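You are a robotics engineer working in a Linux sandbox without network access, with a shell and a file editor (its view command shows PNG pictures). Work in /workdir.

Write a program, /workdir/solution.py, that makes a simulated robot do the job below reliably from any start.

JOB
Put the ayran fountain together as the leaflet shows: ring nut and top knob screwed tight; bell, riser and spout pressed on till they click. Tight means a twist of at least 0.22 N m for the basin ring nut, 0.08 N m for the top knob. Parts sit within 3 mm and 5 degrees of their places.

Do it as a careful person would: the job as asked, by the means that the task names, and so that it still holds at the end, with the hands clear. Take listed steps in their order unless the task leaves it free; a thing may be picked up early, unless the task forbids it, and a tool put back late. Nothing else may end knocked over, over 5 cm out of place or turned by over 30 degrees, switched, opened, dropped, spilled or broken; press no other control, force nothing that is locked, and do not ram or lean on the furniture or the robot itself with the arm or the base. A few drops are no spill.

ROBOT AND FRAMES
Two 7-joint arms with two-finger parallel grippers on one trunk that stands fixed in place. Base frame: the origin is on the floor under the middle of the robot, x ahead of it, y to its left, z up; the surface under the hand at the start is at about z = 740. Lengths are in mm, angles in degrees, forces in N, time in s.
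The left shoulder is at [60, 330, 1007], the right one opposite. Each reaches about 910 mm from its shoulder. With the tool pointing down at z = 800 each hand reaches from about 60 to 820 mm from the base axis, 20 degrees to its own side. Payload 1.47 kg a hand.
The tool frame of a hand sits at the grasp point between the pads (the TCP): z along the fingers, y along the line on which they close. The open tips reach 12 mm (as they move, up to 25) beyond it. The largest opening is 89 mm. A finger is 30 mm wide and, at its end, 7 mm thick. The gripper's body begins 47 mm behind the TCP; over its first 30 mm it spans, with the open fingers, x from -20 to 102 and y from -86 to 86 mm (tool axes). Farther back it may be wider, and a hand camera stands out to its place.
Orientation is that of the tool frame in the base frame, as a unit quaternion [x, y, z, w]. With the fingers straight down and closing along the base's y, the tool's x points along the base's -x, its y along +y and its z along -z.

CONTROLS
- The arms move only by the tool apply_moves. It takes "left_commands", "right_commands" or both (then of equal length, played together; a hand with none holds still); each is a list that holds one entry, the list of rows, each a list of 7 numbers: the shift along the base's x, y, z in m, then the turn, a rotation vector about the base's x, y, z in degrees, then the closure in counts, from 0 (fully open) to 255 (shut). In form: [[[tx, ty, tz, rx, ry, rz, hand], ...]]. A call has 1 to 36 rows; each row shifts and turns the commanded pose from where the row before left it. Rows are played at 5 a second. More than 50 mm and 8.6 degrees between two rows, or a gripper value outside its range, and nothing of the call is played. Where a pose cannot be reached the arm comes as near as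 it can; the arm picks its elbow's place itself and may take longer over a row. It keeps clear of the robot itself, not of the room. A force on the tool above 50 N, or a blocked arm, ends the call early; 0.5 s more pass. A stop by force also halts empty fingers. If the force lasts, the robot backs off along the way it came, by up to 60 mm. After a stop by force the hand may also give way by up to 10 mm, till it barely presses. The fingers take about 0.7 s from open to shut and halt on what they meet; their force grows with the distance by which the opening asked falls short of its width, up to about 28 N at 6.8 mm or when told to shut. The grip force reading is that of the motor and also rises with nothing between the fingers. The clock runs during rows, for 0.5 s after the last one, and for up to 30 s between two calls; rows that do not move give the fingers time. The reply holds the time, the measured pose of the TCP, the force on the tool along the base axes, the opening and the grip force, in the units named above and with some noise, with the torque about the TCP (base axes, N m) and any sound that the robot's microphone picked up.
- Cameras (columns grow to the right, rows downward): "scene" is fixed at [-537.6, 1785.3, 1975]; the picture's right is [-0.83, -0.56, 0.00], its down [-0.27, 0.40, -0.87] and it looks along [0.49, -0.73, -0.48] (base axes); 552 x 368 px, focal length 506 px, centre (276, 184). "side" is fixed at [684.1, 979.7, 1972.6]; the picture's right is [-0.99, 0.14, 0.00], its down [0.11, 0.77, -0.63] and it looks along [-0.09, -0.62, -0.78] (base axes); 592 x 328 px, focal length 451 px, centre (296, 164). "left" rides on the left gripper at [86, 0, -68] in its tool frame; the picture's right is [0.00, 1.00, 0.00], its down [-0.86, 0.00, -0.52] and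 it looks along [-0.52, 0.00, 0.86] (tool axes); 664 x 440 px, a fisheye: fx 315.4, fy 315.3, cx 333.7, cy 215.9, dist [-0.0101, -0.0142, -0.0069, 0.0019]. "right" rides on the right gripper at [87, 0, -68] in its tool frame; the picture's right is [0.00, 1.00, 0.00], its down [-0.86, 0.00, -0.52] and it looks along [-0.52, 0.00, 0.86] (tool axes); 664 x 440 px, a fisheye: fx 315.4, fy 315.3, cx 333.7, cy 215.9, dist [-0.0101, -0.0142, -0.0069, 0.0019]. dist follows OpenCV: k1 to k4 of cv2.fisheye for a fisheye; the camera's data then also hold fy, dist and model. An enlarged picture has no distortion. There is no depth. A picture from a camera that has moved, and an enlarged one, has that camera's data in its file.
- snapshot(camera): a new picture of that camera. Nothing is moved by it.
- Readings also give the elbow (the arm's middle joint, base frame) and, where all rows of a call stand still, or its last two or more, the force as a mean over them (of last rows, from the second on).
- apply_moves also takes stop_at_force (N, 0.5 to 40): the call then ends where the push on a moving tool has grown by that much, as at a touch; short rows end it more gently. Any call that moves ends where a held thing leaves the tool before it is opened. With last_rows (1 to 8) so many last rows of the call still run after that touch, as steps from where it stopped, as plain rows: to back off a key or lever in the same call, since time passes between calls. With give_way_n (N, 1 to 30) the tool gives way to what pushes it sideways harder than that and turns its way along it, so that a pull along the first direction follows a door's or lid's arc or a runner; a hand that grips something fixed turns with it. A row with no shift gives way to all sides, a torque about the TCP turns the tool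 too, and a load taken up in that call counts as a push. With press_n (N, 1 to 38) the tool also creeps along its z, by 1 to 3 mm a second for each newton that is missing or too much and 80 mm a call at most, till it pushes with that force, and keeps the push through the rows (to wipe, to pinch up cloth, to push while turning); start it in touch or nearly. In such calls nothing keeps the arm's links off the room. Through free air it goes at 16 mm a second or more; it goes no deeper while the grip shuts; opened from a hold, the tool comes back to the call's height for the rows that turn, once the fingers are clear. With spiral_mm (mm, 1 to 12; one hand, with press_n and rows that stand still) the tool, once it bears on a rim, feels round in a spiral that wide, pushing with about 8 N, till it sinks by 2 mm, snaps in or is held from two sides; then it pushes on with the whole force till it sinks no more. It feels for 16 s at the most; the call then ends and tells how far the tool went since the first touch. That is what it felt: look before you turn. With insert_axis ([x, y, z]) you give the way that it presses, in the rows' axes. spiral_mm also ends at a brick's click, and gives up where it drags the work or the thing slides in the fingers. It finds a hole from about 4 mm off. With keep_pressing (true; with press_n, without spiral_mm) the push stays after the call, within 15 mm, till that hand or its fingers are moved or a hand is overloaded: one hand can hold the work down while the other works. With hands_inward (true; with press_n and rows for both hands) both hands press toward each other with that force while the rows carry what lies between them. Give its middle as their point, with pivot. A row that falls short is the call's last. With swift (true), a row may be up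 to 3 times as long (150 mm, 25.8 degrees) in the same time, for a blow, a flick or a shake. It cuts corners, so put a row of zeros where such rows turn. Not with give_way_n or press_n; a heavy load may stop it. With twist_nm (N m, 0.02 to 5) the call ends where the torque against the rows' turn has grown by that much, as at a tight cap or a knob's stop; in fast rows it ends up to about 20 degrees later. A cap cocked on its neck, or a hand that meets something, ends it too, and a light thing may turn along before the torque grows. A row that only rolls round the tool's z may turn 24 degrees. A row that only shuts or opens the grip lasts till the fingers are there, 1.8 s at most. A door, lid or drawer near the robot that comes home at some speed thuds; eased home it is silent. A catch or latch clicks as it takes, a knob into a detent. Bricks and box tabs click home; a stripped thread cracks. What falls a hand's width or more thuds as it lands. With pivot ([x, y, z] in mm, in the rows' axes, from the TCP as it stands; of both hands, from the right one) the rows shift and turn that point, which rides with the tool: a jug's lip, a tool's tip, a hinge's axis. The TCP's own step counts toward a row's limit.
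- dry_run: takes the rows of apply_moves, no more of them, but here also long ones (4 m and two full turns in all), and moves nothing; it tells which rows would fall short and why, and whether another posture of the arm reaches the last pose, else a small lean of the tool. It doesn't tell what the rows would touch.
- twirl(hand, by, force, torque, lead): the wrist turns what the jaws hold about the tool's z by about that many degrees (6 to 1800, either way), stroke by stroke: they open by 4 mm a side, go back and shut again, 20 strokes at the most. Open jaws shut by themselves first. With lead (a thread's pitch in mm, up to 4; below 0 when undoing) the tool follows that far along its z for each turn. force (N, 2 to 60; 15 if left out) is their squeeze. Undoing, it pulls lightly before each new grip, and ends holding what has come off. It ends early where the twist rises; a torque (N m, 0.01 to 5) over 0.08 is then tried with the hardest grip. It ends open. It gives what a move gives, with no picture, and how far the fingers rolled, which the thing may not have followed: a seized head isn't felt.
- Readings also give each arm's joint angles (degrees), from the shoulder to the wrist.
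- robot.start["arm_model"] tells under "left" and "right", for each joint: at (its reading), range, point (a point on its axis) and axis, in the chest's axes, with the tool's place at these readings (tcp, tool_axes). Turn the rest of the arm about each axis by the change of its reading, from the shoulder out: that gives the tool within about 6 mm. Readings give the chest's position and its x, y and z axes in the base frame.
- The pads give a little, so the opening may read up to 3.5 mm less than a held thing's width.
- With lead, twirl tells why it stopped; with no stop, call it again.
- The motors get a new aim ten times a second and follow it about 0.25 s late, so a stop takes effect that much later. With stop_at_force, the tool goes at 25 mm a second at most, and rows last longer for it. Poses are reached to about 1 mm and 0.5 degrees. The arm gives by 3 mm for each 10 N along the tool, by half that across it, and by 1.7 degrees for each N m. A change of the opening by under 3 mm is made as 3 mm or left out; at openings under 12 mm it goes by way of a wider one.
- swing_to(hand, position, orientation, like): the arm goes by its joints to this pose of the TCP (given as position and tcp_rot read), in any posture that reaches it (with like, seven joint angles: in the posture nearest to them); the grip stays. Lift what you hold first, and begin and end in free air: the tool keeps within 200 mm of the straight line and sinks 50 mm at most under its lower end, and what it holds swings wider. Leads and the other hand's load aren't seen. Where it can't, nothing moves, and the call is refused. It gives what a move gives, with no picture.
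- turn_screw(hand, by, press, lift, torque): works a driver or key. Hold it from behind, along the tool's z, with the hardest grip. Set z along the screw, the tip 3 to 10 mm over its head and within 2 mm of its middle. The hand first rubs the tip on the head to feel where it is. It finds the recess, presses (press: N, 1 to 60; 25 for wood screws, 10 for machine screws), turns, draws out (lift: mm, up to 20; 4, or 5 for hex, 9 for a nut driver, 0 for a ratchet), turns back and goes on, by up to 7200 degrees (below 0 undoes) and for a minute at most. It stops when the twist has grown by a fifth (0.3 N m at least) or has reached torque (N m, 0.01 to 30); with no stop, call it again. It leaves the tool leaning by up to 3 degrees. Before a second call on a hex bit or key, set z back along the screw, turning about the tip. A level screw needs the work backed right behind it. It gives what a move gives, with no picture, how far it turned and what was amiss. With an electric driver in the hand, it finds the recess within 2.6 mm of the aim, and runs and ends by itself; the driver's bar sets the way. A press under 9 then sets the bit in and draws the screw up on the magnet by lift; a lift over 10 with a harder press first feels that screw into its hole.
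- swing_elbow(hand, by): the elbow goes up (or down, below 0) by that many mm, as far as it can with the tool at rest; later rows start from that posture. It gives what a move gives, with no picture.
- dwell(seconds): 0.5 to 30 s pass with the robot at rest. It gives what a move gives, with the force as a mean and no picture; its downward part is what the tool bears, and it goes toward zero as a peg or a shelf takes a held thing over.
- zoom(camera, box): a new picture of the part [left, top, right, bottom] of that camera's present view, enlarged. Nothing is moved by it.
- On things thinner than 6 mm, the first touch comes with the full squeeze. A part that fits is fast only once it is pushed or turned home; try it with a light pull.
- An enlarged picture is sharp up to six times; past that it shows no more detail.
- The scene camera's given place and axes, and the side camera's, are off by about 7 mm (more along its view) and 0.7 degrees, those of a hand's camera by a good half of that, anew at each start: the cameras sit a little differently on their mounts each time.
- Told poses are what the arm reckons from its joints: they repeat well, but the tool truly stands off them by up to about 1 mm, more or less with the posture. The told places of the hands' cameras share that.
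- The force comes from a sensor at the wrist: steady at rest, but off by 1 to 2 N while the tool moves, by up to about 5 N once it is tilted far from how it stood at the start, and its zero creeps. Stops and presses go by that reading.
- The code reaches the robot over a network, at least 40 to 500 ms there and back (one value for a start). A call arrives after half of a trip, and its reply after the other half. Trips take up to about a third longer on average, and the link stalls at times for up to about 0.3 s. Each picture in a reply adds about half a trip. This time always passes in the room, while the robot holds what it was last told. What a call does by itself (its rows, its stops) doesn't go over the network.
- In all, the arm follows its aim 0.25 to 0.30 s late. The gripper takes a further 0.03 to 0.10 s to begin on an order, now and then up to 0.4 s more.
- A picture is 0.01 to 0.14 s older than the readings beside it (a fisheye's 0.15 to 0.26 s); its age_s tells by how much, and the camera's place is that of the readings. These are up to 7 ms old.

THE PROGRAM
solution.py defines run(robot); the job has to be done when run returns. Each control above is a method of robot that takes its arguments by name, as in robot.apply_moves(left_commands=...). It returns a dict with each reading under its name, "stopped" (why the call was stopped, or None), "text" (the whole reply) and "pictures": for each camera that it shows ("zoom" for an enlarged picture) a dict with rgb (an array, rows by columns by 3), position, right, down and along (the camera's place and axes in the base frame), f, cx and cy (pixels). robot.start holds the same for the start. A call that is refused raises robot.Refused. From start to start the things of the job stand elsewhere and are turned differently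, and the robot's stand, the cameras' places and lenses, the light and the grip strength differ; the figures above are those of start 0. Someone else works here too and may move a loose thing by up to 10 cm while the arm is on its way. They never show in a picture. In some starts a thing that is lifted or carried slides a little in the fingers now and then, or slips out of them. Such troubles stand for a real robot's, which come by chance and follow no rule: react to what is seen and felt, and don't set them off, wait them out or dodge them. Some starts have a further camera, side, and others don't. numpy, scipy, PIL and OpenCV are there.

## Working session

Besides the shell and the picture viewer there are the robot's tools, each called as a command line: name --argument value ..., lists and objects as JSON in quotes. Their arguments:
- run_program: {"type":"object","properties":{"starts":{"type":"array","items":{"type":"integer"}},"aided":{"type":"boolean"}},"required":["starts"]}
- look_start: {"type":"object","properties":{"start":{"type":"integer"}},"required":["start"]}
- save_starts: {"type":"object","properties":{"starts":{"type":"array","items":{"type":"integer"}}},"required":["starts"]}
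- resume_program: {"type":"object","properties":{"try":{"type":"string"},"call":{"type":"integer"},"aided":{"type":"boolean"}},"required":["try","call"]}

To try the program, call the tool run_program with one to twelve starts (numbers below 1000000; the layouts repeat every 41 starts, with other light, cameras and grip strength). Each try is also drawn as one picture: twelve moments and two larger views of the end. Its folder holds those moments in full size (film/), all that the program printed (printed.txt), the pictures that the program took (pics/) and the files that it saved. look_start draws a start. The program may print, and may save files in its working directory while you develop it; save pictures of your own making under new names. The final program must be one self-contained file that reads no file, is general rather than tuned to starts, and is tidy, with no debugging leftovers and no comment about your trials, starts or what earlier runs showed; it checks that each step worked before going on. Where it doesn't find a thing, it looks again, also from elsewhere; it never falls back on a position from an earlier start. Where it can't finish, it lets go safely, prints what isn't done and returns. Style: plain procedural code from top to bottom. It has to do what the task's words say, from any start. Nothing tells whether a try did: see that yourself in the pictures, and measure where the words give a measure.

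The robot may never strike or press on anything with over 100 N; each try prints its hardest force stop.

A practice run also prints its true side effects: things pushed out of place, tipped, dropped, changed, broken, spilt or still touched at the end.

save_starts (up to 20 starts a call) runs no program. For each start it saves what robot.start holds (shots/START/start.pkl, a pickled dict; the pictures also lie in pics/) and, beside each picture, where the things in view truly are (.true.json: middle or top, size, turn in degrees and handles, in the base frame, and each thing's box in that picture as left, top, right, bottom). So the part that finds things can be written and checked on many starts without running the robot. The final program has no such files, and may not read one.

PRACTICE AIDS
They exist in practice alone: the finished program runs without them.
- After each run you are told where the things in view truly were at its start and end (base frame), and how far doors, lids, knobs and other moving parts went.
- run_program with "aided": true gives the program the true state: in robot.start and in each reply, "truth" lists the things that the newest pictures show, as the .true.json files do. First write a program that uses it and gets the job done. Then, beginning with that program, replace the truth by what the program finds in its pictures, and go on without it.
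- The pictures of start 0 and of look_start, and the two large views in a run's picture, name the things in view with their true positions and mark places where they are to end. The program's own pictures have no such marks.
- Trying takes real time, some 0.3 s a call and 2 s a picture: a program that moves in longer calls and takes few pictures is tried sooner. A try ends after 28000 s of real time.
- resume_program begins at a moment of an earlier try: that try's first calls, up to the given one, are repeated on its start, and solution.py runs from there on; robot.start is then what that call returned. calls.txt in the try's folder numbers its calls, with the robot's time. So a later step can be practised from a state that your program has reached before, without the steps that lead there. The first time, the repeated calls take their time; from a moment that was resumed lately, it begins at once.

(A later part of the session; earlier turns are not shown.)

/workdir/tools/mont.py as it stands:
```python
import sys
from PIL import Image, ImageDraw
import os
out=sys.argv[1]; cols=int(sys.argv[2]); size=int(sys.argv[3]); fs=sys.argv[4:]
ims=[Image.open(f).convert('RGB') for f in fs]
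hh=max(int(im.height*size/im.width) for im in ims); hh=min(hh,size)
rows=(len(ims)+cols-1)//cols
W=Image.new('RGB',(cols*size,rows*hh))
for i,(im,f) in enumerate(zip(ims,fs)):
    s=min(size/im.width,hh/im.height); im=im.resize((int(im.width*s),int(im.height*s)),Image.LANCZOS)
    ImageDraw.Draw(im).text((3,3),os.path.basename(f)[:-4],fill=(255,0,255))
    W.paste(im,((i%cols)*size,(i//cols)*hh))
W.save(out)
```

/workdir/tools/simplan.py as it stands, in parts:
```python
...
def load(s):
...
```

```bash
cd /workdir; grep -h "TRUE" runs/055_start2*/log.txt | sort -k2,2 | cut -c1-100 | awk '{print}' ; ls runs/055_start203/o_485* runs/055_start203/o_479* runs/055_start207/o_216* runs/055_start202/s_*; grep -E "STRAY" runs/055_start202/log.txt | cut -c1-150
```

```text
TRUE bell [548.0, 62.0, 770.0] yaw -125.0 tilt 0 [740.0, 801.0]
TRUE bell [564.0, -178.0, 767.0] yaw -96.0 tilt 90 [735.0, 798.0]
TRUE bell [610.0, 259.0, 770.0] yaw -171.0 tilt 0 [740.0, 801.0]
TRUE bell [738.0, -21.0, 770.0] yaw 101.0 tilt 0 [740.0, 801.0]
TRUE dish [393.0, -139.0, 756.0] yaw -13.0 tilt 0 [740.0, 772.0]
TRUE dish [411.0, -160.0, 756.0] yaw 82.0 tilt 0 [740.0, 772.0]
TRUE dish [524.0, -172.0, 756.0] yaw 18.0 tilt 0 [740.0, 772.0]
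TRUE dish [592.0, -180.0, 769.0] yaw 80.0 tilt 24 [726.0, 812.0]
TRUE gasket [445.0, 401.0, 744.0] yaw 178.0 tilt 0 [740.0, 749.0]
TRUE gasket [575.0, 80.0, 803.0] yaw -19.0 tilt 0 [799.0, 808.0]
TRUE impeller [512.0, 384.0, 749.0] yaw 98.0 tilt 0 [740.0, 758.0]
TRUE impeller [526.0, -32.0, 749.0] yaw 134.0 tilt 0 [740.0, 758.0]
TRUE impeller [546.0, 90.0, 749.0] yaw -89.0 tilt 0 [740.0, 758.0]
TRUE impeller [547.0, -17.0, 749.0] yaw 1.0 tilt 0 [740.0, 758.0]
TRUE impeller [566.0, 224.0, 749.0] yaw 13.0 tilt 0 [740.0, 758.0]
TRUE knob [385.0, -55.0, 750.0] yaw 114.0 tilt 125 [729.0, 770.0]
TRUE knob [413.0, 47.0, 751.0] yaw 146.0 tilt 104 [735.0, 767.0]
TRUE knob [521.0, -217.0, 754.0] yaw 131.0 tilt 0 [740.0, 768.0]
TRUE knob [523.0, 143.0, 751.0] yaw 103.0 tilt 104 [732.0, 769.0]
TRUE knob [551.0, -56.0, 752.0] yaw -117.0 tilt 90 [739.0, 764.0]
TRUE knob [587.0, -13.0, 750.0] yaw 120.0 tilt 125 [731.0, 769.0]
TRUE knob [604.0, 57.0, 812.0] yaw 39.0 tilt 125 [793.0, 830.0]
TRUE knob [640.0, 56.0, 754.0] yaw 45.0 tilt 0 [740.0, 768.0]
TRUE knob [694.0, 26.0, 754.0] yaw 44.0 tilt 0 [740.0, 768.0]
TRUE knob [724.0, -213.0, 752.0] yaw -110.0 tilt 90 [736.0, 767.0]
TRUE knob [817.0, -159.0, 754.0] yaw 93.0 tilt 0 [740.0, 768.0]
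TRUE ring nut [435.0, 250.0, 762.0] yaw -53.0 tilt 90 [733.0, 790.0]
TRUE ring nut [483.0, 8.0, 748.0] yaw -101.0 tilt 0 [740.0, 756.0]
TRUE ring nut [551.0, 29.0, 748.0] yaw -167.0 tilt 180 [740.0, 756.0]
TRUE ring nut [552.0, 295.0, 748.0] yaw 138.0 tilt 0 [740.0, 756.0]
TRUE riser [339.0, -51.0, 753.0] yaw -84.0 tilt 96 [728.0, 778.0]
TRUE riser [445.0, -19.0, 753.0] yaw 101.0 tilt 96 [728.0, 779.0]
TRUE riser [494.0, -338.0, 753.0] yaw -102.0 tilt 96 [728.0, 779.0]
TRUE riser [583.0, -22.0, 753.0] yaw 44.0 tilt 96 [731.0, 775.0]
TRUE riser [680.0, -9.0, 753.0] yaw 167.0 tilt 96 [731.0, 775.0]
TRUE spout [472.0, -154.0, 754.0] yaw 179.0 tilt 90 [731.0, 776.0]
TRUE spout [525.0, 143.0, 758.0] yaw 134.0 tilt 0 [740.0, 776.0]
TRUE spout [543.0, 61.0, 760.0] yaw 29.0 tilt 8 [736.0, 784.0]
TRUE spout [657.0, -181.0, 754.0] yaw 175.0 tilt 90 [730.0, 779.0]
TRUE spout [862.0, -382.0, 754.0] yaw -13.0 tilt 90 [733.0, 775.0]
runs/055_start202/s_144.pkl
runs/055_start202/s_680.pkl
runs/055_start202/s_691.pkl
runs/055_start202/s_732.pkl
runs/055_start202/s_743.pkl
runs/055_start203/o_479_418.jpg
runs/055_start203/o_479_419.jpg
runs/055_start203/o_479_420.jpg
runs/055_start203/o_485_421.jpg
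runs/055_start207/o_216_612.jpg
runs/055_start207/o_216_613.jpg
runs/055_start207/o_216_614.jpg
runs/055_start207/o_216_615.jpg
== STRAY gasket floor [643.  97. 790.] 0.96 views 5 cpu 67 call 144 (array([575.,  80., 803.]), 'tilt 0') true [575.0, 80.0, 803.0] 0
== STRAY knob floor [644.  96. 802.] 0.25 views 5 cpu 74 call 680 (array([600.,  61., 826.]), 'tilt 5') true [604.0, 57.0, 812.0] 125
== STRAY knob floor [644.  97. 886.] 0.44 views 5 cpu 49 call 691 (array([644.,  98., 954.]), 'tilt 11') true [604.0, 57.0, 812.0] 125
== STRAY knob floor [643.  96. 802.] 0.27 views 5 cpu 65 call 732 (array([602.,  62., 806.]), 'tilt 28') true [604.0, 57.0, 812.0] 125
== STRAY knob floor [644.  97. 886.] 0.43 views 5 cpu 40 call 743 (array([643.,  96., 954.]), 'tilt 10') true [604.0, 57.0, 812.0] 125
```

```bash
cd /workdir; python3 tools/mont.py /tmp/m.png 4 400 runs/055_start203/o_479_4{18,19,20}.jpg runs/055_start203/o_485_421.jpg runs/055_start202/o_680_*.jpg runs/055_start207/o_216_612.jpg; sed -n '/mount ring nut/,$p' runs/055_start204/log.txt | grep -vE "FIT scan|CMP" | sed -E "s/ J \[.*\] E \[[^]]*\]//; s/head pan, tilt: \[[^]]*\]//" | cut -c1-260 | grep -A22 ">> lower ring" | head -40
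```

```text
>> lower ring nut call 181
182 t398 apply l {'stop_at_force': 5} 15 [653.5, 146.3, 834.7] F [1.0, 0.2, -0.1] T [-0.03, 0.17, 0.01] w 42.0 g 28.0 | 
ABOVE 5.4
183 t461 twirl l {'by': 1800, 'force': 20, 'torque': 0.3, 'lead': 1}  [653.4, 147.9, 836.4] F [1.0, 0.0, -0.3] T [0.01, 0.17, 0.01] w 62.6 g 0.1 |  / fingers rolled: 1080.0 / strokes: 7
184 t462 apply l  1 [653.4, 147.9, 836.4] F [1.0, 0.1, -0.3] T [-0.02, 0.18, 0.01] w 54.9 g 0.1 | 
185 t463 apply l {'stop_at_force': 8} 4 [652.9, 146.6, 832.3] F [1.3, 0.2, 0.1] T [-0.03, 0.22, 0.0] w 54.9 g 0.0 | 
186 t524 twirl l {'by': 1800, 'force': 20, 'torque': 0.3, 'lead': 1}  [653.0, 146.9, 831.4] F [1.2, 0.0, -0.2] T [0.01, 0.21, 0.0] w 61.9 g 0.0 |  / fingers rolled: 900.0 / strokes: 6
187 t525 apply l  1 [653.0, 146.9, 831.4] F [1.3, 0.0, -0.2] T [0.0, 0.22, 0.0] w 54.9 g 0.1 | 
188 t526 apply l {'stop_at_force': 8} 3 [653.2, 147.4, 829.5] F [0.9, -0.1, 0.1] T [0.02, 0.15, 0.01] w 54.9 g 0.1 | 
189 t527 apply l  3 [652.8, 146.9, 829.3] F [0.9, 0.0, 0.2] T [0.01, 0.17, 0.0] w 54.9 g 0.0 | 
190 t588 twirl l {'by': 1800, 'force': 20, 'torque': 0.3, 'lead': 1}  [652.8, 146.0, 829.4] F [1.3, -0.2, -0.2] T [0.03, 0.21, 0.01] w 61.6 g 0.0 |  / fingers rolled: 900.0 / strokes: 6
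191 t649 twirl l {'by': 1800, 'force': 20, 'torque': 0.3, 'lead': 1}  [652.9, 147.5, 830.4] F [0.8, -0.2, 0.2] T [0.03, 0.14, 0.0] w 61.6 g 0.1 |  / fingers rolled: 900.0 / strokes: 6
192 t710 twirl l {'by': 1800, 'force': 20, 'torque': 0.3, 'lead': 1}  [652.8, 146.9, 832.6] F [1.1, -0.3, -0.1] T [0.05, 0.18, 0.01] w 61.6 g 0.1 |  / fingers rolled: 900.0 / strokes: 6
193 t711 apply l  1 [652.8, 146.9, 832.6] F [0.8, -0.4, 0.1] T [0.06, 0.14, 0.01] w 54.9 g 0.0 | 
194 t712 apply l {'stop_at_force': 8} 3 [653.3, 147.2, 829.3] F [1.1, -0.1, 0.1] T [0.02, 0.19, 0.01] w 54.9 g 0.1 | 
195 t714 apply l  3 [653.5, 146.1, 829.4] F [0.8, -0.3, -0.2] T [0.04, 0.15, 0.01] w 54.9 g 0.1 | 
196 t715 apply l  3 [653.1, 147.2, 829.3] F [0.4, -0.1, -0.1] T [0.01, 0.08, 0.01] w 54.9 g 0.0 | 
197 t776 twirl l {'by': 1800, 'force': 20, 'torque': 0.3, 'lead': 1}  [653.0, 146.2, 828.7] F [0.5, -0.1, -0.2] T [0.01, 0.11, 0.02] w 61.6 g 0.2 |  / fingers rolled: 900.0 / strokes: 6
198 t776 apply l  1 [653.0, 146.2, 828.7] F [0.6, 0.0, -0.5] T [0.0, 0.11, 0.02] w 61.6 g 0.0 | 
199 t778 apply l  8 [652.4, 146.7, 893.7] F [0.8, 0.0, 0.0] T [0.0, 0.14, 0.02] w 61.6 g 0.0 | 
>> check_seat ring nut call 199
200 FIT check_seat ['ring nut'] 0.76 at [653.4 146.4 802.3] moved [  0.4  -0.5 -12.2] [ 0.2 -0.2  0. ]
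!! mount Trouble the ring nut is not fast
```

View /tmp/m.png

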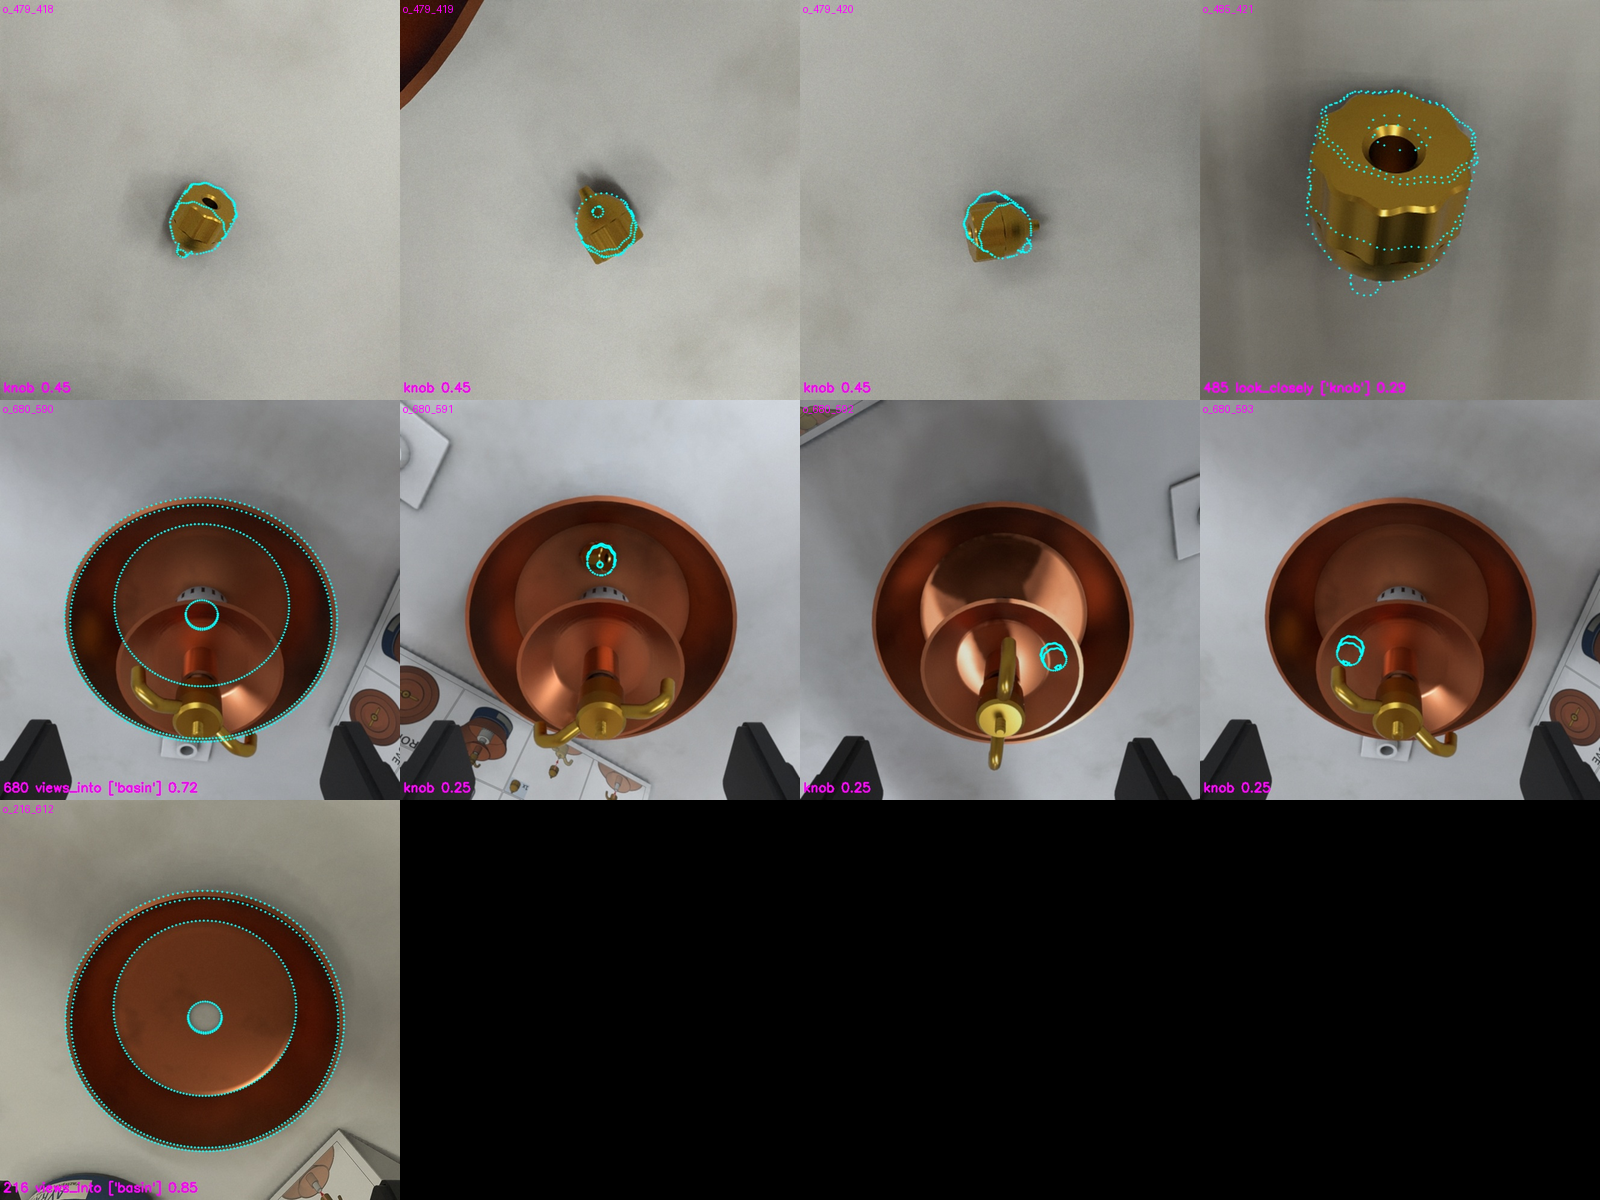

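```bash
cd /workdir; grep -E "FIT look_(closely|in_hand) \['ring nut|DROP" runs/055_start204/log.txt | cut -c1-120 | head; python3 - <<'E'
import glob,pickle,cv2,numpy as np
ims=[]
for f in sorted(glob.glob('/workdir/runs/055_start204/v_*.pkl')):
    d=pickle.load(open(f,'rb'))
    if d['name']==['ring nut'] and d['who'] in('look_closely','check_seat') and len(ims)<4:
        im=cv2.imdecode(d['png'],1)[...,::-1]; im=(255*(im/255.)**0.55).astype(np.uint8); ims.append(cv2.resize(im,(450,450))); print(f,d['who'])
cv2.imwrite('/tmp/m.png',np.hstack(ims))
E
for r in 200 201 206 208; do echo "## $r"; grep -B9 -m1 -E "^!!.*no clear" runs/055_start$r/log.txt | grep -vE "CMP" | sed -E "s/ J \[.*\] E \[[^]]*\]//; s/ T \[[^]]*\]//; s/head pan, tilt: \[[^]]*\]//" | cut -c1-150; done
```

```text
119 FIT look_closely ['ring nut'] 0.78 at [473.8  68.4 739.9] moved [ 0.2  0.3 -0.1] [-0. -0.  0.]
== DROP ring nut route tool [598. 136. 940.] base [653. 147.]
155 FIT look_closely ['ring nut'] 0.73 at [551.5  29.3 740.2] moved [1.1 0.8 0.3] [-0.  0. -0.]
163 FIT look_in_hand ['ring nut'] 0.75 at [549.9  -8.4 780.1] moved [-0.5 -0.1 -0.5] [ 0.1  0.1 -0. ]
163 FIT look_in_hand ['ring nut'] 0.76 at [550.   -8.5 780.2] moved [-0.3 -0.1 -0.7] [ 0.1  0.3 -0. ]
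170 FIT look_closely ['ring nut'] 0.75 at [550.2  -9.3 740.5] moved [ 0.6 -0.5  0.5] [-0. -0. -0.]
178 FIT look_in_hand ['ring nut'] 0.80 at [629.7 152.7 860.8] moved [-0.1 -0.1 -0.3] [0.  0.2 0. ]
178 FIT look_in_hand ['ring nut'] 0.80 at [629.7 152.7 860.7] moved [-0.1 -0.1 -0.2] [0.  0.1 0. ]
229 FIT look_closely ['ring nut'] 0.73 at [652.  146.7 802.1] moved [-2.1  0.5 -0.4] [ 0. -0. -0.]
280 FIT look_closely ['ring nut'] 0.78 at [652.  146.8 801.9] moved [-0.7  0.9 -0.6] [-0. -0. -0.]
/workdir/runs/055_start204/v_119_95.pkl look_closely
/workdir/runs/055_start204/v_155_182.pkl look_closely
/workdir/runs/055_start204/v_170_185.pkl look_closely
/workdir/runs/055_start204/v_200_189.pkl check_seat
## 200
422 t1054 apply l  23 [548.9, 114.8, 826.3] F [-0.4, -0.5, -0.6] w 48.0 g 0.0 | 
423 FIT look_closely ['spout'] 0.74 at [524.2 142.7 739.7] moved [ 0.6  1.7 -0.2] [-0.  -0.   0.2]
424 t1056 apply l  1 [548.9, 114.8, 826.4] F [-0.4, -0.4, -0.7] w 48.0 g 0.1 | 
425 t1058 apply l  4 [542.3, 124.2, 796.8] F [-0.4, -0.4, -0.7] w 48.0 g 0.1 | 
426 t1060 apply l {'stop_at_force': 6} 7 [534.7, 131.7, 769.6] F [-0.3, -0.6, -0.8] w 48.0 g 0.0 | 
427 t1061 apply l  1 [534.9, 131.7, 769.5] F [-0.3, -0.5, -1.0] w 28.1 g 27.5 | 
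428 t1062 apply l  3 [534.9, 131.7, 769.5] F [-0.2, -0.5, -1.0] w 28.1 g 28.1 | 
429 t1064 apply l  7 [535.3, 131.8, 819.6] F [-0.2, -0.5, -1.6] w 28.1 g 27.8 | 
>> set_down left call 429
!! set_down Trouble no clear way for the left arm
## 201
554 t1414 apply l  18 [665.6, 42.1, 874.2] F [0.5, 0.2, 0.8] w 38.5 g 0.0 | 
555 FIT look_closely ['knob'] 0.90 at [640.4  56.4 740.6] moved [ 1.2 -0.7  0.5] [ 0. -0. -0.]
556 t1423 apply l  1 [665.5, 42.2, 874.3] F [0.5, 0.3, 0.7] w 41.0 g 0.2 | 
557 t1425 apply l  6 [657.7, 45.8, 803.1] F [0.6, 0.3, 0.5] w 41.0 g 0.2 | 
558 t1427 apply l {'stop_at_force': 6} 7 [655.7, 47.7, 776.0] F [0.9, 0.1, 0.3] w 41.0 g 0.0 | 
559 t1428 apply l  1 [655.7, 48.0, 775.9] F [0.7, 0.1, 0.8] w 20.9 g 27.7 | 
560 t1430 apply l  3 [655.7, 48.0, 775.9] F [0.7, 0.1, 0.7] w 20.9 g 28.0 | 
561 t1432 apply l  11 [664.2, 43.1, 874.8] F [0.5, 0.2, -0.2] w 20.9 g 28.1 | 
>> set_down left call 561
!! set_down Trouble no clear way for the left arm
## 206
381 t1133 apply l  12 [603.1, 283.8, 873.6] F [-0.6, -1.0, 1.0] w 46.5 g 0.1 | 
382 FIT look_closely ['bell'] 0.62 at [610.3 259.3 740.5] moved [ 0.5  0.1 -0. ] [-0.  0. -0.]
383 t1135 apply l  1 [603.1, 283.9, 873.7] F [-0.7, -1.0, 1.1] w 46.5 g 0.1 | 
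384 t1137 apply l  4 [605.3, 279.4, 841.4] F [-0.6, -1.1, 1.2] w 46.5 g 0.0 | 
385 t1139 apply l {'stop_at_force': 6} 7 [606.5, 273.2, 814.2] F [-0.8, -1.1, 1.2] w 46.5 g 0.1 | 
386 t1140 apply l  1 [606.9, 273.6, 814.6] F [-0.6, -0.9, 1.6] w 26.0 g 28.0 | 
387 t1141 apply l  3 [606.8, 273.6, 814.6] F [-0.3, -0.9, 1.6] w 26.0 g 28.1 | 
388 t1143 apply l  7 [605.7, 276.4, 863.2] F [-1.2, 2.0, -1.6] w 25.5 g 28.1 | 
>> set_down left call 388
!! set_down Trouble no clear way for the left arm
## 208
170 t527 apply l  32 [511.9, -44.4, 835.8] F [-0.2, 0.1, -0.4] w 37.2 g 0.0 | 
171 FIT look_closely ['impeller'] 0.82 at [527.1 -30.8 739.6] moved [ 0.1  0.3 -0.4] [0.  0.  0.2]
172 t529 apply l  1 [511.9, -44.4, 835.9] F [-0.3, 0.1, -0.6] w 37.2 g 0.0 | 
173 t530 apply l  4 [520.2, -37.3, 805.0] F [-0.5, -0.1, -0.4] w 37.2 g 0.1 | 
174 t532 apply l {'stop_at_force': 6} 7 [527.1, -30.7, 778.1] F [-0.1, -0.2, -0.3] w 37.2 g 0.1 | 
175 t533 apply l  1 [527.0, -30.8, 778.2] F [-0.1, -0.1, -0.5] w 16.8 g 27.8 | 
176 t534 apply l  3 [527.0, -30.8, 778.2] F [-0.4, 0.0, -0.2] w 16.8 g 27.4 | 
177 t536 apply l  7 [527.5, -31.0, 828.3] F [-0.4, -0.3, -0.3] w 16.8 g 28.0 | 
>> set_down left call 177
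!! set_down Trouble no clear way for the left arm
```

View /tmp/m.png

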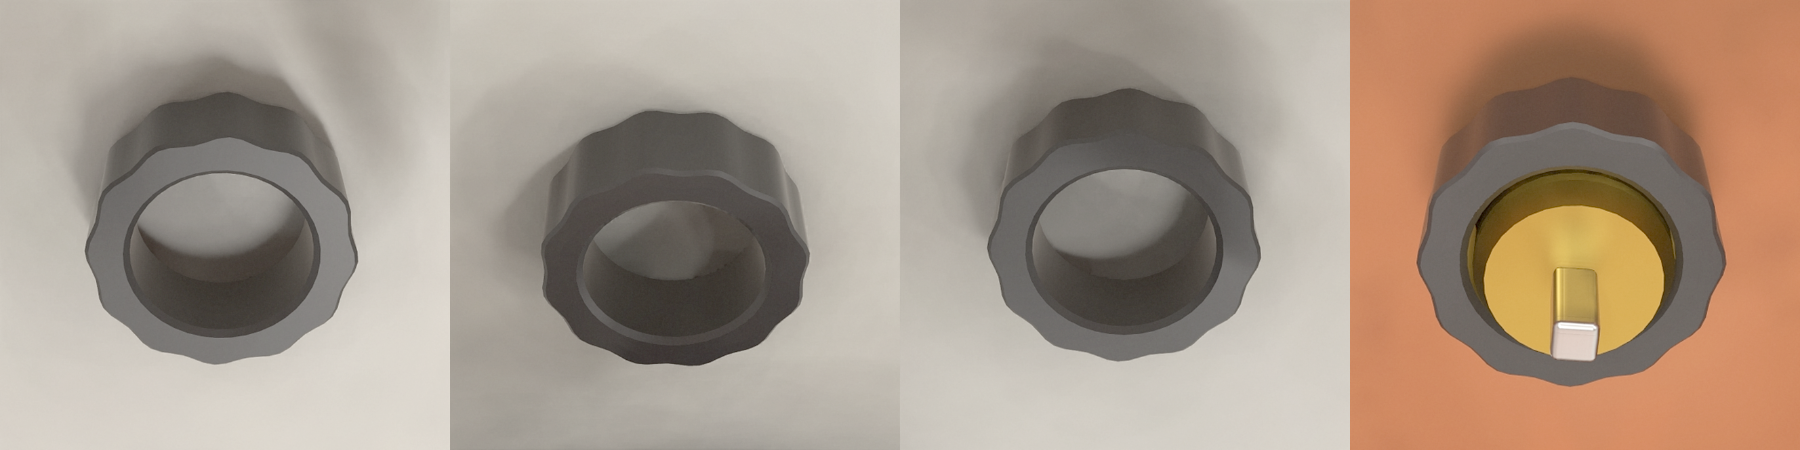

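```bash
cd /workdir; cl(){ grep -vE "CMP|FIT scan" | sed -E "s/ J \[.*\] E \[[^]]*\]//; s/ T \[[^]]*\]//; s/head pan, tilt: \[[^]]*\]//" | cut -c1-150; }; grep -B19 -A7 -m1 -E "^!!.*something lies" runs/055_start211/log.txt | cl; echo; grep -B8 -m1 -E "^!!.*missed the spout" runs/055_start210/log.txt | cl; echo; grep -B14 -m1 -E "^!!.*bell is not as" runs/055_start205/log.txt | cl;  echo; grep -B14 -m1 -E "^!!.*riser is not as" runs/055_start201/log.txt | cl
```

```text
>> pick left spout True call 475
476 t1344 swing r {'to': [300.0, -390.0, 1080.0]}  [299.8, -389.8, 1079.8] F [0.1, 0.0, 0.2] w 88.3 g 0.0 | 
477 t1345 apply l  1 [299.8, 389.7, 1080.0] F [-0.6, 0.7, 0.0] w 48.0 g 0.1 | 
478 t1348 swing l {'to': [580.0, 330.0, 1080.0]}  [579.4, 330.4, 1080.8] F [-0.2, 0.6, -0.2] w 48.0 g 0.2 | 
479 t1356 apply l  30 [510.8, 41.9, 825.6] F [-0.1, 0.4, -0.2] w 48.0 g 0.0 | 
480 FIT look_closely ['spout'] 0.55 at [543.1  61.1 739.3] moved [ 1.9 -0.4 -0.7] [ 0.  -0.  -2.6]
481 t1365 apply l  1 [510.7, 41.9, 825.5] F [-0.1, 0.3, -0.2] w 48.0 g 0.1 | 
482 t1367 apply l  4 [523.4, 50.0, 796.1] F [-0.1, 0.4, -0.3] w 48.0 g 0.1 | 
483 t1369 apply l {'stop_at_force': 6} 7 [531.0, 54.0, 769.8] F [-0.1, 0.5, -0.1] w 48.0 g 0.0 | 
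484 t1371 apply l  1 [530.9, 54.0, 770.0] F [-0.3, 0.5, -0.1] w 28.1 g 28.2 | 
485 t1372 apply l  3 [530.9, 54.0, 770.0] F [-0.3, 0.4, -0.3] w 28.1 g 27.7 | 
486 t1375 apply l  7 [530.8, 54.2, 820.2] F [-0.1, 0.4, -1.4] w 28.1 g 28.2 | 
>> set_down left call 486
487 t1383 apply l  36 [498.3, -4.6, 809.9] F [-0.3, 0.6, -0.9] w 28.1 g 27.3 | 
488 FIT look_in_hand ['spout'] 0.18 at [485.    3.5 779.4] moved [ 0.7 -0.2  0.2] [ 7.5  0.4 19.5]
488 FIT look_in_hand ['spout'] 0.62 at [4.902e+02 4.000e-01 7.818e+02] moved [ 5.7 -0.2 -4.1] [ 0.6 24.1 -0.2]
489 t1387 apply l  3 [500.0, -5.5, 795.4] F [0.1, 0.7, -0.7] w 28.1 g 27.7 | left hand out of reach, approached as far as the arm can: row 3 (row 3: t
490 t1388 apply l {'stop_at_force': 3} 13 [498.5, -5.0, 792.4] F [0.0, 0.8, -0.5] w 28.1 g 27.8 | left hand out of reach, approached as far as the arm
491 t1390 apply l  7 [496.6, -3.6, 833.7] F [0.0, 0.7, -0.7] w 28.1 g 27.7 | left hand out of reach, approached as far as the arm can: row 6 (row 6: t
!! set_down Trouble something lies where the spout was to go
>> free_hands call 491
>> set_down left call 491
492 t1396 apply l  19 [453.9, 86.1, 801.9] F [0.1, 0.2, -0.6] w 28.1 g 28.5 | 
493 FIT look_in_hand ['spout'] 0.63 at [444.  103.7 780.2] moved [ 0. -0. -0.] [0. 0. 0.]
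493 FIT look_in_hand ['spout'] 0.63 at [444.  103.7 780.2] moved [ 0. -0. -0.] [-0.1  0.  -0. ]
494 t1398 apply l  2 [453.9, 85.9, 791.3] F [0.2, 0.4, -0.7] w 28.1 g 28.2 | 
495 t1401 apply l {'stop_at_force': 3} 12 [454.1, 86.3, 768.4] F [0.1, 0.7, 0.7] w 28.1 g 28.1 |  / stopped in row 10 (left hand): TOUCH

527 FIT look_closely ['spout'] 0.88 at [ 451.1 -240.6  753.6] moved [-1.2 -0.6 -0.2] [-0.  -0.  -0.1]
528 t1456 apply r  1 [456.7, -239.4, 828.0] F [-0.5, 0.0, 1.3] w 47.9 g 0.0 | 
529 t1457 apply r  4 [456.4, -240.6, 795.4] F [-0.7, 0.1, 1.2] w 47.9 g 0.1 | 
530 t1459 apply r {'stop_at_force': 6} 7 [455.9, -239.6, 767.2] F [-0.7, 0.1, 1.7] w 47.9 g 0.0 | 
531 t1460 apply r  1 [455.8, -239.6, 767.3] F [-0.8, -0.1, 1.5] w 0.0 g 19.1 | 
532 t1462 apply r  3 [455.8, -239.6, 767.2] F [-0.8, 0.1, 1.3] w 0.0 g 19.7 | 
533 t1463 apply r  1 [455.8, -239.6, 767.2] F [-0.9, 0.2, 1.6] w 47.6 g 0.0 | 
534 t1465 apply r  5 [456.7, -239.4, 827.4] F [-0.8, 0.1, 1.0] w 47.6 g 0.1 | 
!! pick Trouble the fingers missed the spout

>> lay_out call 300
== checkpoint lay_out__300 call 300
>> relocate left bell True call 300
>> pick left bell True call 300
301 t784 swing r {'to': [300.0, -390.0, 1080.0]}  [299.1, -390.5, 1079.7] F [-0.6, 0.4, 0.3] w 88.7 g 0.0 | 
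302 t786 apply l  1 [300.0, 390.0, 1080.1] F [0.6, 1.2, -0.1] w 46.1 g 0.0 | 
303 t788 swing l {'to': [580.0, 330.0, 1080.0]}  [580.1, 329.3, 1079.6] F [0.5, 1.0, -0.4] w 46.1 g 0.0 | 
304 t793 apply l  22 [526.4, 51.1, 873.0] F [0.6, 1.2, -0.2] w 46.1 g 0.2 | 
305 FIT look_closely ['bell'] 0.51 at [547.5  61.3 739.8] moved [-1.9 -1.4  0. ] [-0.  0.  0.]
!! pick Trouble the bell is not as it was

>> mount riser call 352
== checkpoint mount_riser_352 call 352
>> pick right riser False call 352
353 t945 swing l {'to': [300.0, 390.0, 1080.0]}  [299.6, 389.7, 1080.4] F [1.0, 0.7, 0.4] w 88.9 g 0.1 | 
354 t947 apply r  1 [299.9, -389.8, 1080.1] F [-0.9, 0.0, 1.2] w 36.4 g 0.1 | 
355 t949 swing r {'to': [580.0, -330.0, 1080.0]}  [580.3, -329.8, 1080.6] F [-0.9, -0.1, 1.0] w 36.4 g 0.1 | 
356 t953 apply r  16 [537.4, -550.2, 827.1] F [-1.0, 0.1, 1.3] w 36.4 g 0.1 | 
357 FIT look_closely ['riser'] 0.32 at [ 511.1 -559.5  758.2] moved [-12.3 -11.8   0.1] [0.  0.  9.7]
358 t956 apply r  1 [537.5, -550.1, 827.2] F [-0.9, 0.3, 1.1] w 36.4 g 0.1 | 
359 t958 apply r  5 [523.5, -557.8, 827.3] F [-0.8, 0.1, 1.0] w 36.4 g 0.0 | 
360 FIT look_closely ['riser'] 0.21 at [ 492.7 -553.8  758.1] moved [-17.4   4.   -0. ] [0. 0. 0.]
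361 t961 apply r  1 [523.5, -557.9, 827.3] F [-0.6, -0.1, 1.0] w 36.4 g 0.0 | 
362 t968 apply r  28 [567.0, -529.6, 827.2] F [-0.9, 0.0, 0.9] w 36.4 g 0.1 | 
363 FIT look_closely ['riser'] 0.19 at [ 576.5 -522.6  757.9] moved [10.1 -7.  -0.3] [-0.  -0.   0.8]
!! pick Trouble the riser is not as it was
```

```bash
cd /workdir; cat /tmp/bv.py; cat > /tmp/ls_s.py <<'E'
import glob,pickle,numpy as np
NAMES={"base":"fountain base","gasket":"basin gasket","basin":"copper basin","ring nut":"basin ring nut","impeller":"pump impeller","bell":"pump bell","riser":"riser tube","dish":"foam dish","spout":"twin spout","knob":"top knob"}
for f in sorted(glob.glob('/workdir/runs/*/s_*.pkl')):
    d=pickle.load(open(f,'rb')); tr=d['truth'].get(NAMES.get(d['name']))
    if not tr: continue
    floor=d['floor'] if 'floor' in d else d['at'][d['bowl']][:3,3]
    dist=np.linalg.norm(np.array(tr['centre'][:2])-floor[:2])
    print(f[14:],d['name'],d.get('bowl',''),'z%.0f'%floor[2],'POS' if dist<d.get('reach',100) and tr['centre'][2]>floor[2]-5 and tr['centre'][2]<floor[2]+70 else 'neg','d%.0f'%dist,tr['centre'][2],tr['tilt'],end=' | ')
E
python3 /tmp/ls_s.py
```

```text
import pickle,sys,cv2,numpy as np
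sys.path.insert(0,'/workdir')
import solution as S
from solution import *
job.models={};job.clouds={}
def load(p):
    d=pickle.load(open(p,'rb')); v=d['view']; v['rgb']=cv2.imdecode(d['png'],1); v['fields']={}
    v['smooth']=cv2.GaussianBlur(v['rgb'].astype(np.float32),(0,0),1.2); return d,v
def draw(view,model,frame,path):
    im=view['rgb'].copy(); p,_=outline(view,model,frame)
    for u,v in project(view,p):
        if abs(u)<3000 and abs(v)<3000: cv2.circle(im,(int(u*16),int(v*16)),20,(0,255,255),-1,cv2.LINE_AA,4)
    cv2.imwrite(path,im[...,::-1])
052_start101/s_176.pkl bell basin z799 POS d52 831.0 84 | 052_start101/s_277.pkl riser basin z799 POS d38 815.0 96 | 052_start101/s_399.pkl spout basin z799 neg d109 755.0 109 | 052_start101/s_445.pkl spout basin z799 neg d109 755.0 109 | 052_start101/s_456.pkl spout dish z884 neg d109 755.0 109 | 052_start103/s_098.pkl gasket base z740 POS d66 803.0 0 | 052_start103/s_215.pkl ring nut basin z799 POS d38 810.0 0 | 052_start103/s_297.pkl impeller dish z740 POS d5 781.0 0 | 052_start103/s_407.pkl riser basin z799 POS d43 848.0 0 | 052_start103/s_474.pkl dish basin z799 neg d60 875.0 13 | 052_start103/s_517.pkl dish basin z799 neg d59 875.0 13 | 052_start103/s_562.pkl dish basin z799 neg d60 875.0 13 | 052_start103/s_607.pkl dish basin z799 neg d59 875.0 13 | 052_start90/s_203.pkl bell dish z740 POS d31 797.0 12 | 052_start90/s_355.pkl spout dish z884 POS d38 913.0 54 | 052_start92/s_179.pkl bell basin z799 POS d48 832.0 0 | 052_start92/s_263.pkl riser basin z799 POS d51 848.0 0 | 052_start92/s_325.pkl dish basin z799 POS d63 843.0 137 | 052_start97/s_175.pkl impeller basin z799 POS d56 811.0 180 | 054_start113/s_211.pkl ring nut  z802 neg d168 761.0 47 | 054_start113/s_228.pkl ring nut  z742 neg d65 761.0 47 | 054_start113/s_242.pkl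 ring nut  z740 POS d6 761.0 47 | 055_start202/s_144.pkl gasket  z790 POS d70 803.0 0 | 055_start202/s_680.pkl knob  z802 POS d56 812.0 125 | 055_start202/s_691.pkl knob  z886 neg d56 812.0 125 | 055_start202/s_732.pkl knob  z802 POS d56 812.0 125 | 055_start202/s_743.pkl knob  z886 neg d56 812.0 125 | 055_start203/s_455.pkl knob  z802 neg d190 751.0 104 | 055_start203/s_466.pkl knob  z886 neg d189 751.0 104 | 055_start203/s_479.pkl knob  z740 POS d2 751.0 104 | 055_start203/s_536.pkl knob  z802 neg d190 751.0 104 | 055_start203/s_547.pkl knob  z886 neg d190 751.0 104 | 055_start203/s_560.pkl knob  z740 POS d2 751.0 104 | 055_start203/s_617.pkl knob  z802 neg d189 751.0 104 | 055_start203/s_628.pkl knob  z886 neg d189 751.0 104 | 055_start203/s_641.pkl knob  z740 POS d1 751.0 104 | 055_start207/s_205.pkl knob  z790 neg d200 751.0 104 | 055_start207/s_216.pkl knob  z743 neg d252 751.0 104 | 055_start207/s_280.pkl knob  z790 neg d200 751.0 104 | 055_start207/s_291.pkl knob  z743 neg d252 751.0 104 | 055_start207/s_354.pkl knob  z790 neg d200 751.0 104 | 055_start207/s_365.pkl knob  z744 neg d252 751.0 104 | 055_start207/s_437.pkl knob  z790 neg d200 751.0 104 | 055_start207/s_511.pkl knob  z790 neg d200 751.0 104 | 055_start209/s_106.pkl dish  z790 neg d227 769.0 24 | 055_start209/s_117.pkl dish  z743 neg d540 769.0 24 | 055_start209/s_130.pkl dish  z740 POS d5 769.0 24 | 055_start209/s_143.pkl knob  z790 neg d262 751.0 90 | 055_start210/s_387.pkl riser  z802 neg d131 753.0 96 | 055_start210/s_408.pkl riser  z743 neg d177 753.0 96 | 055_start210/s_423.pkl riser  z740 neg d167 753.0 96 | 055_start210/s_443.pkl riser  z740 POS d23 753.0 96 | 
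```

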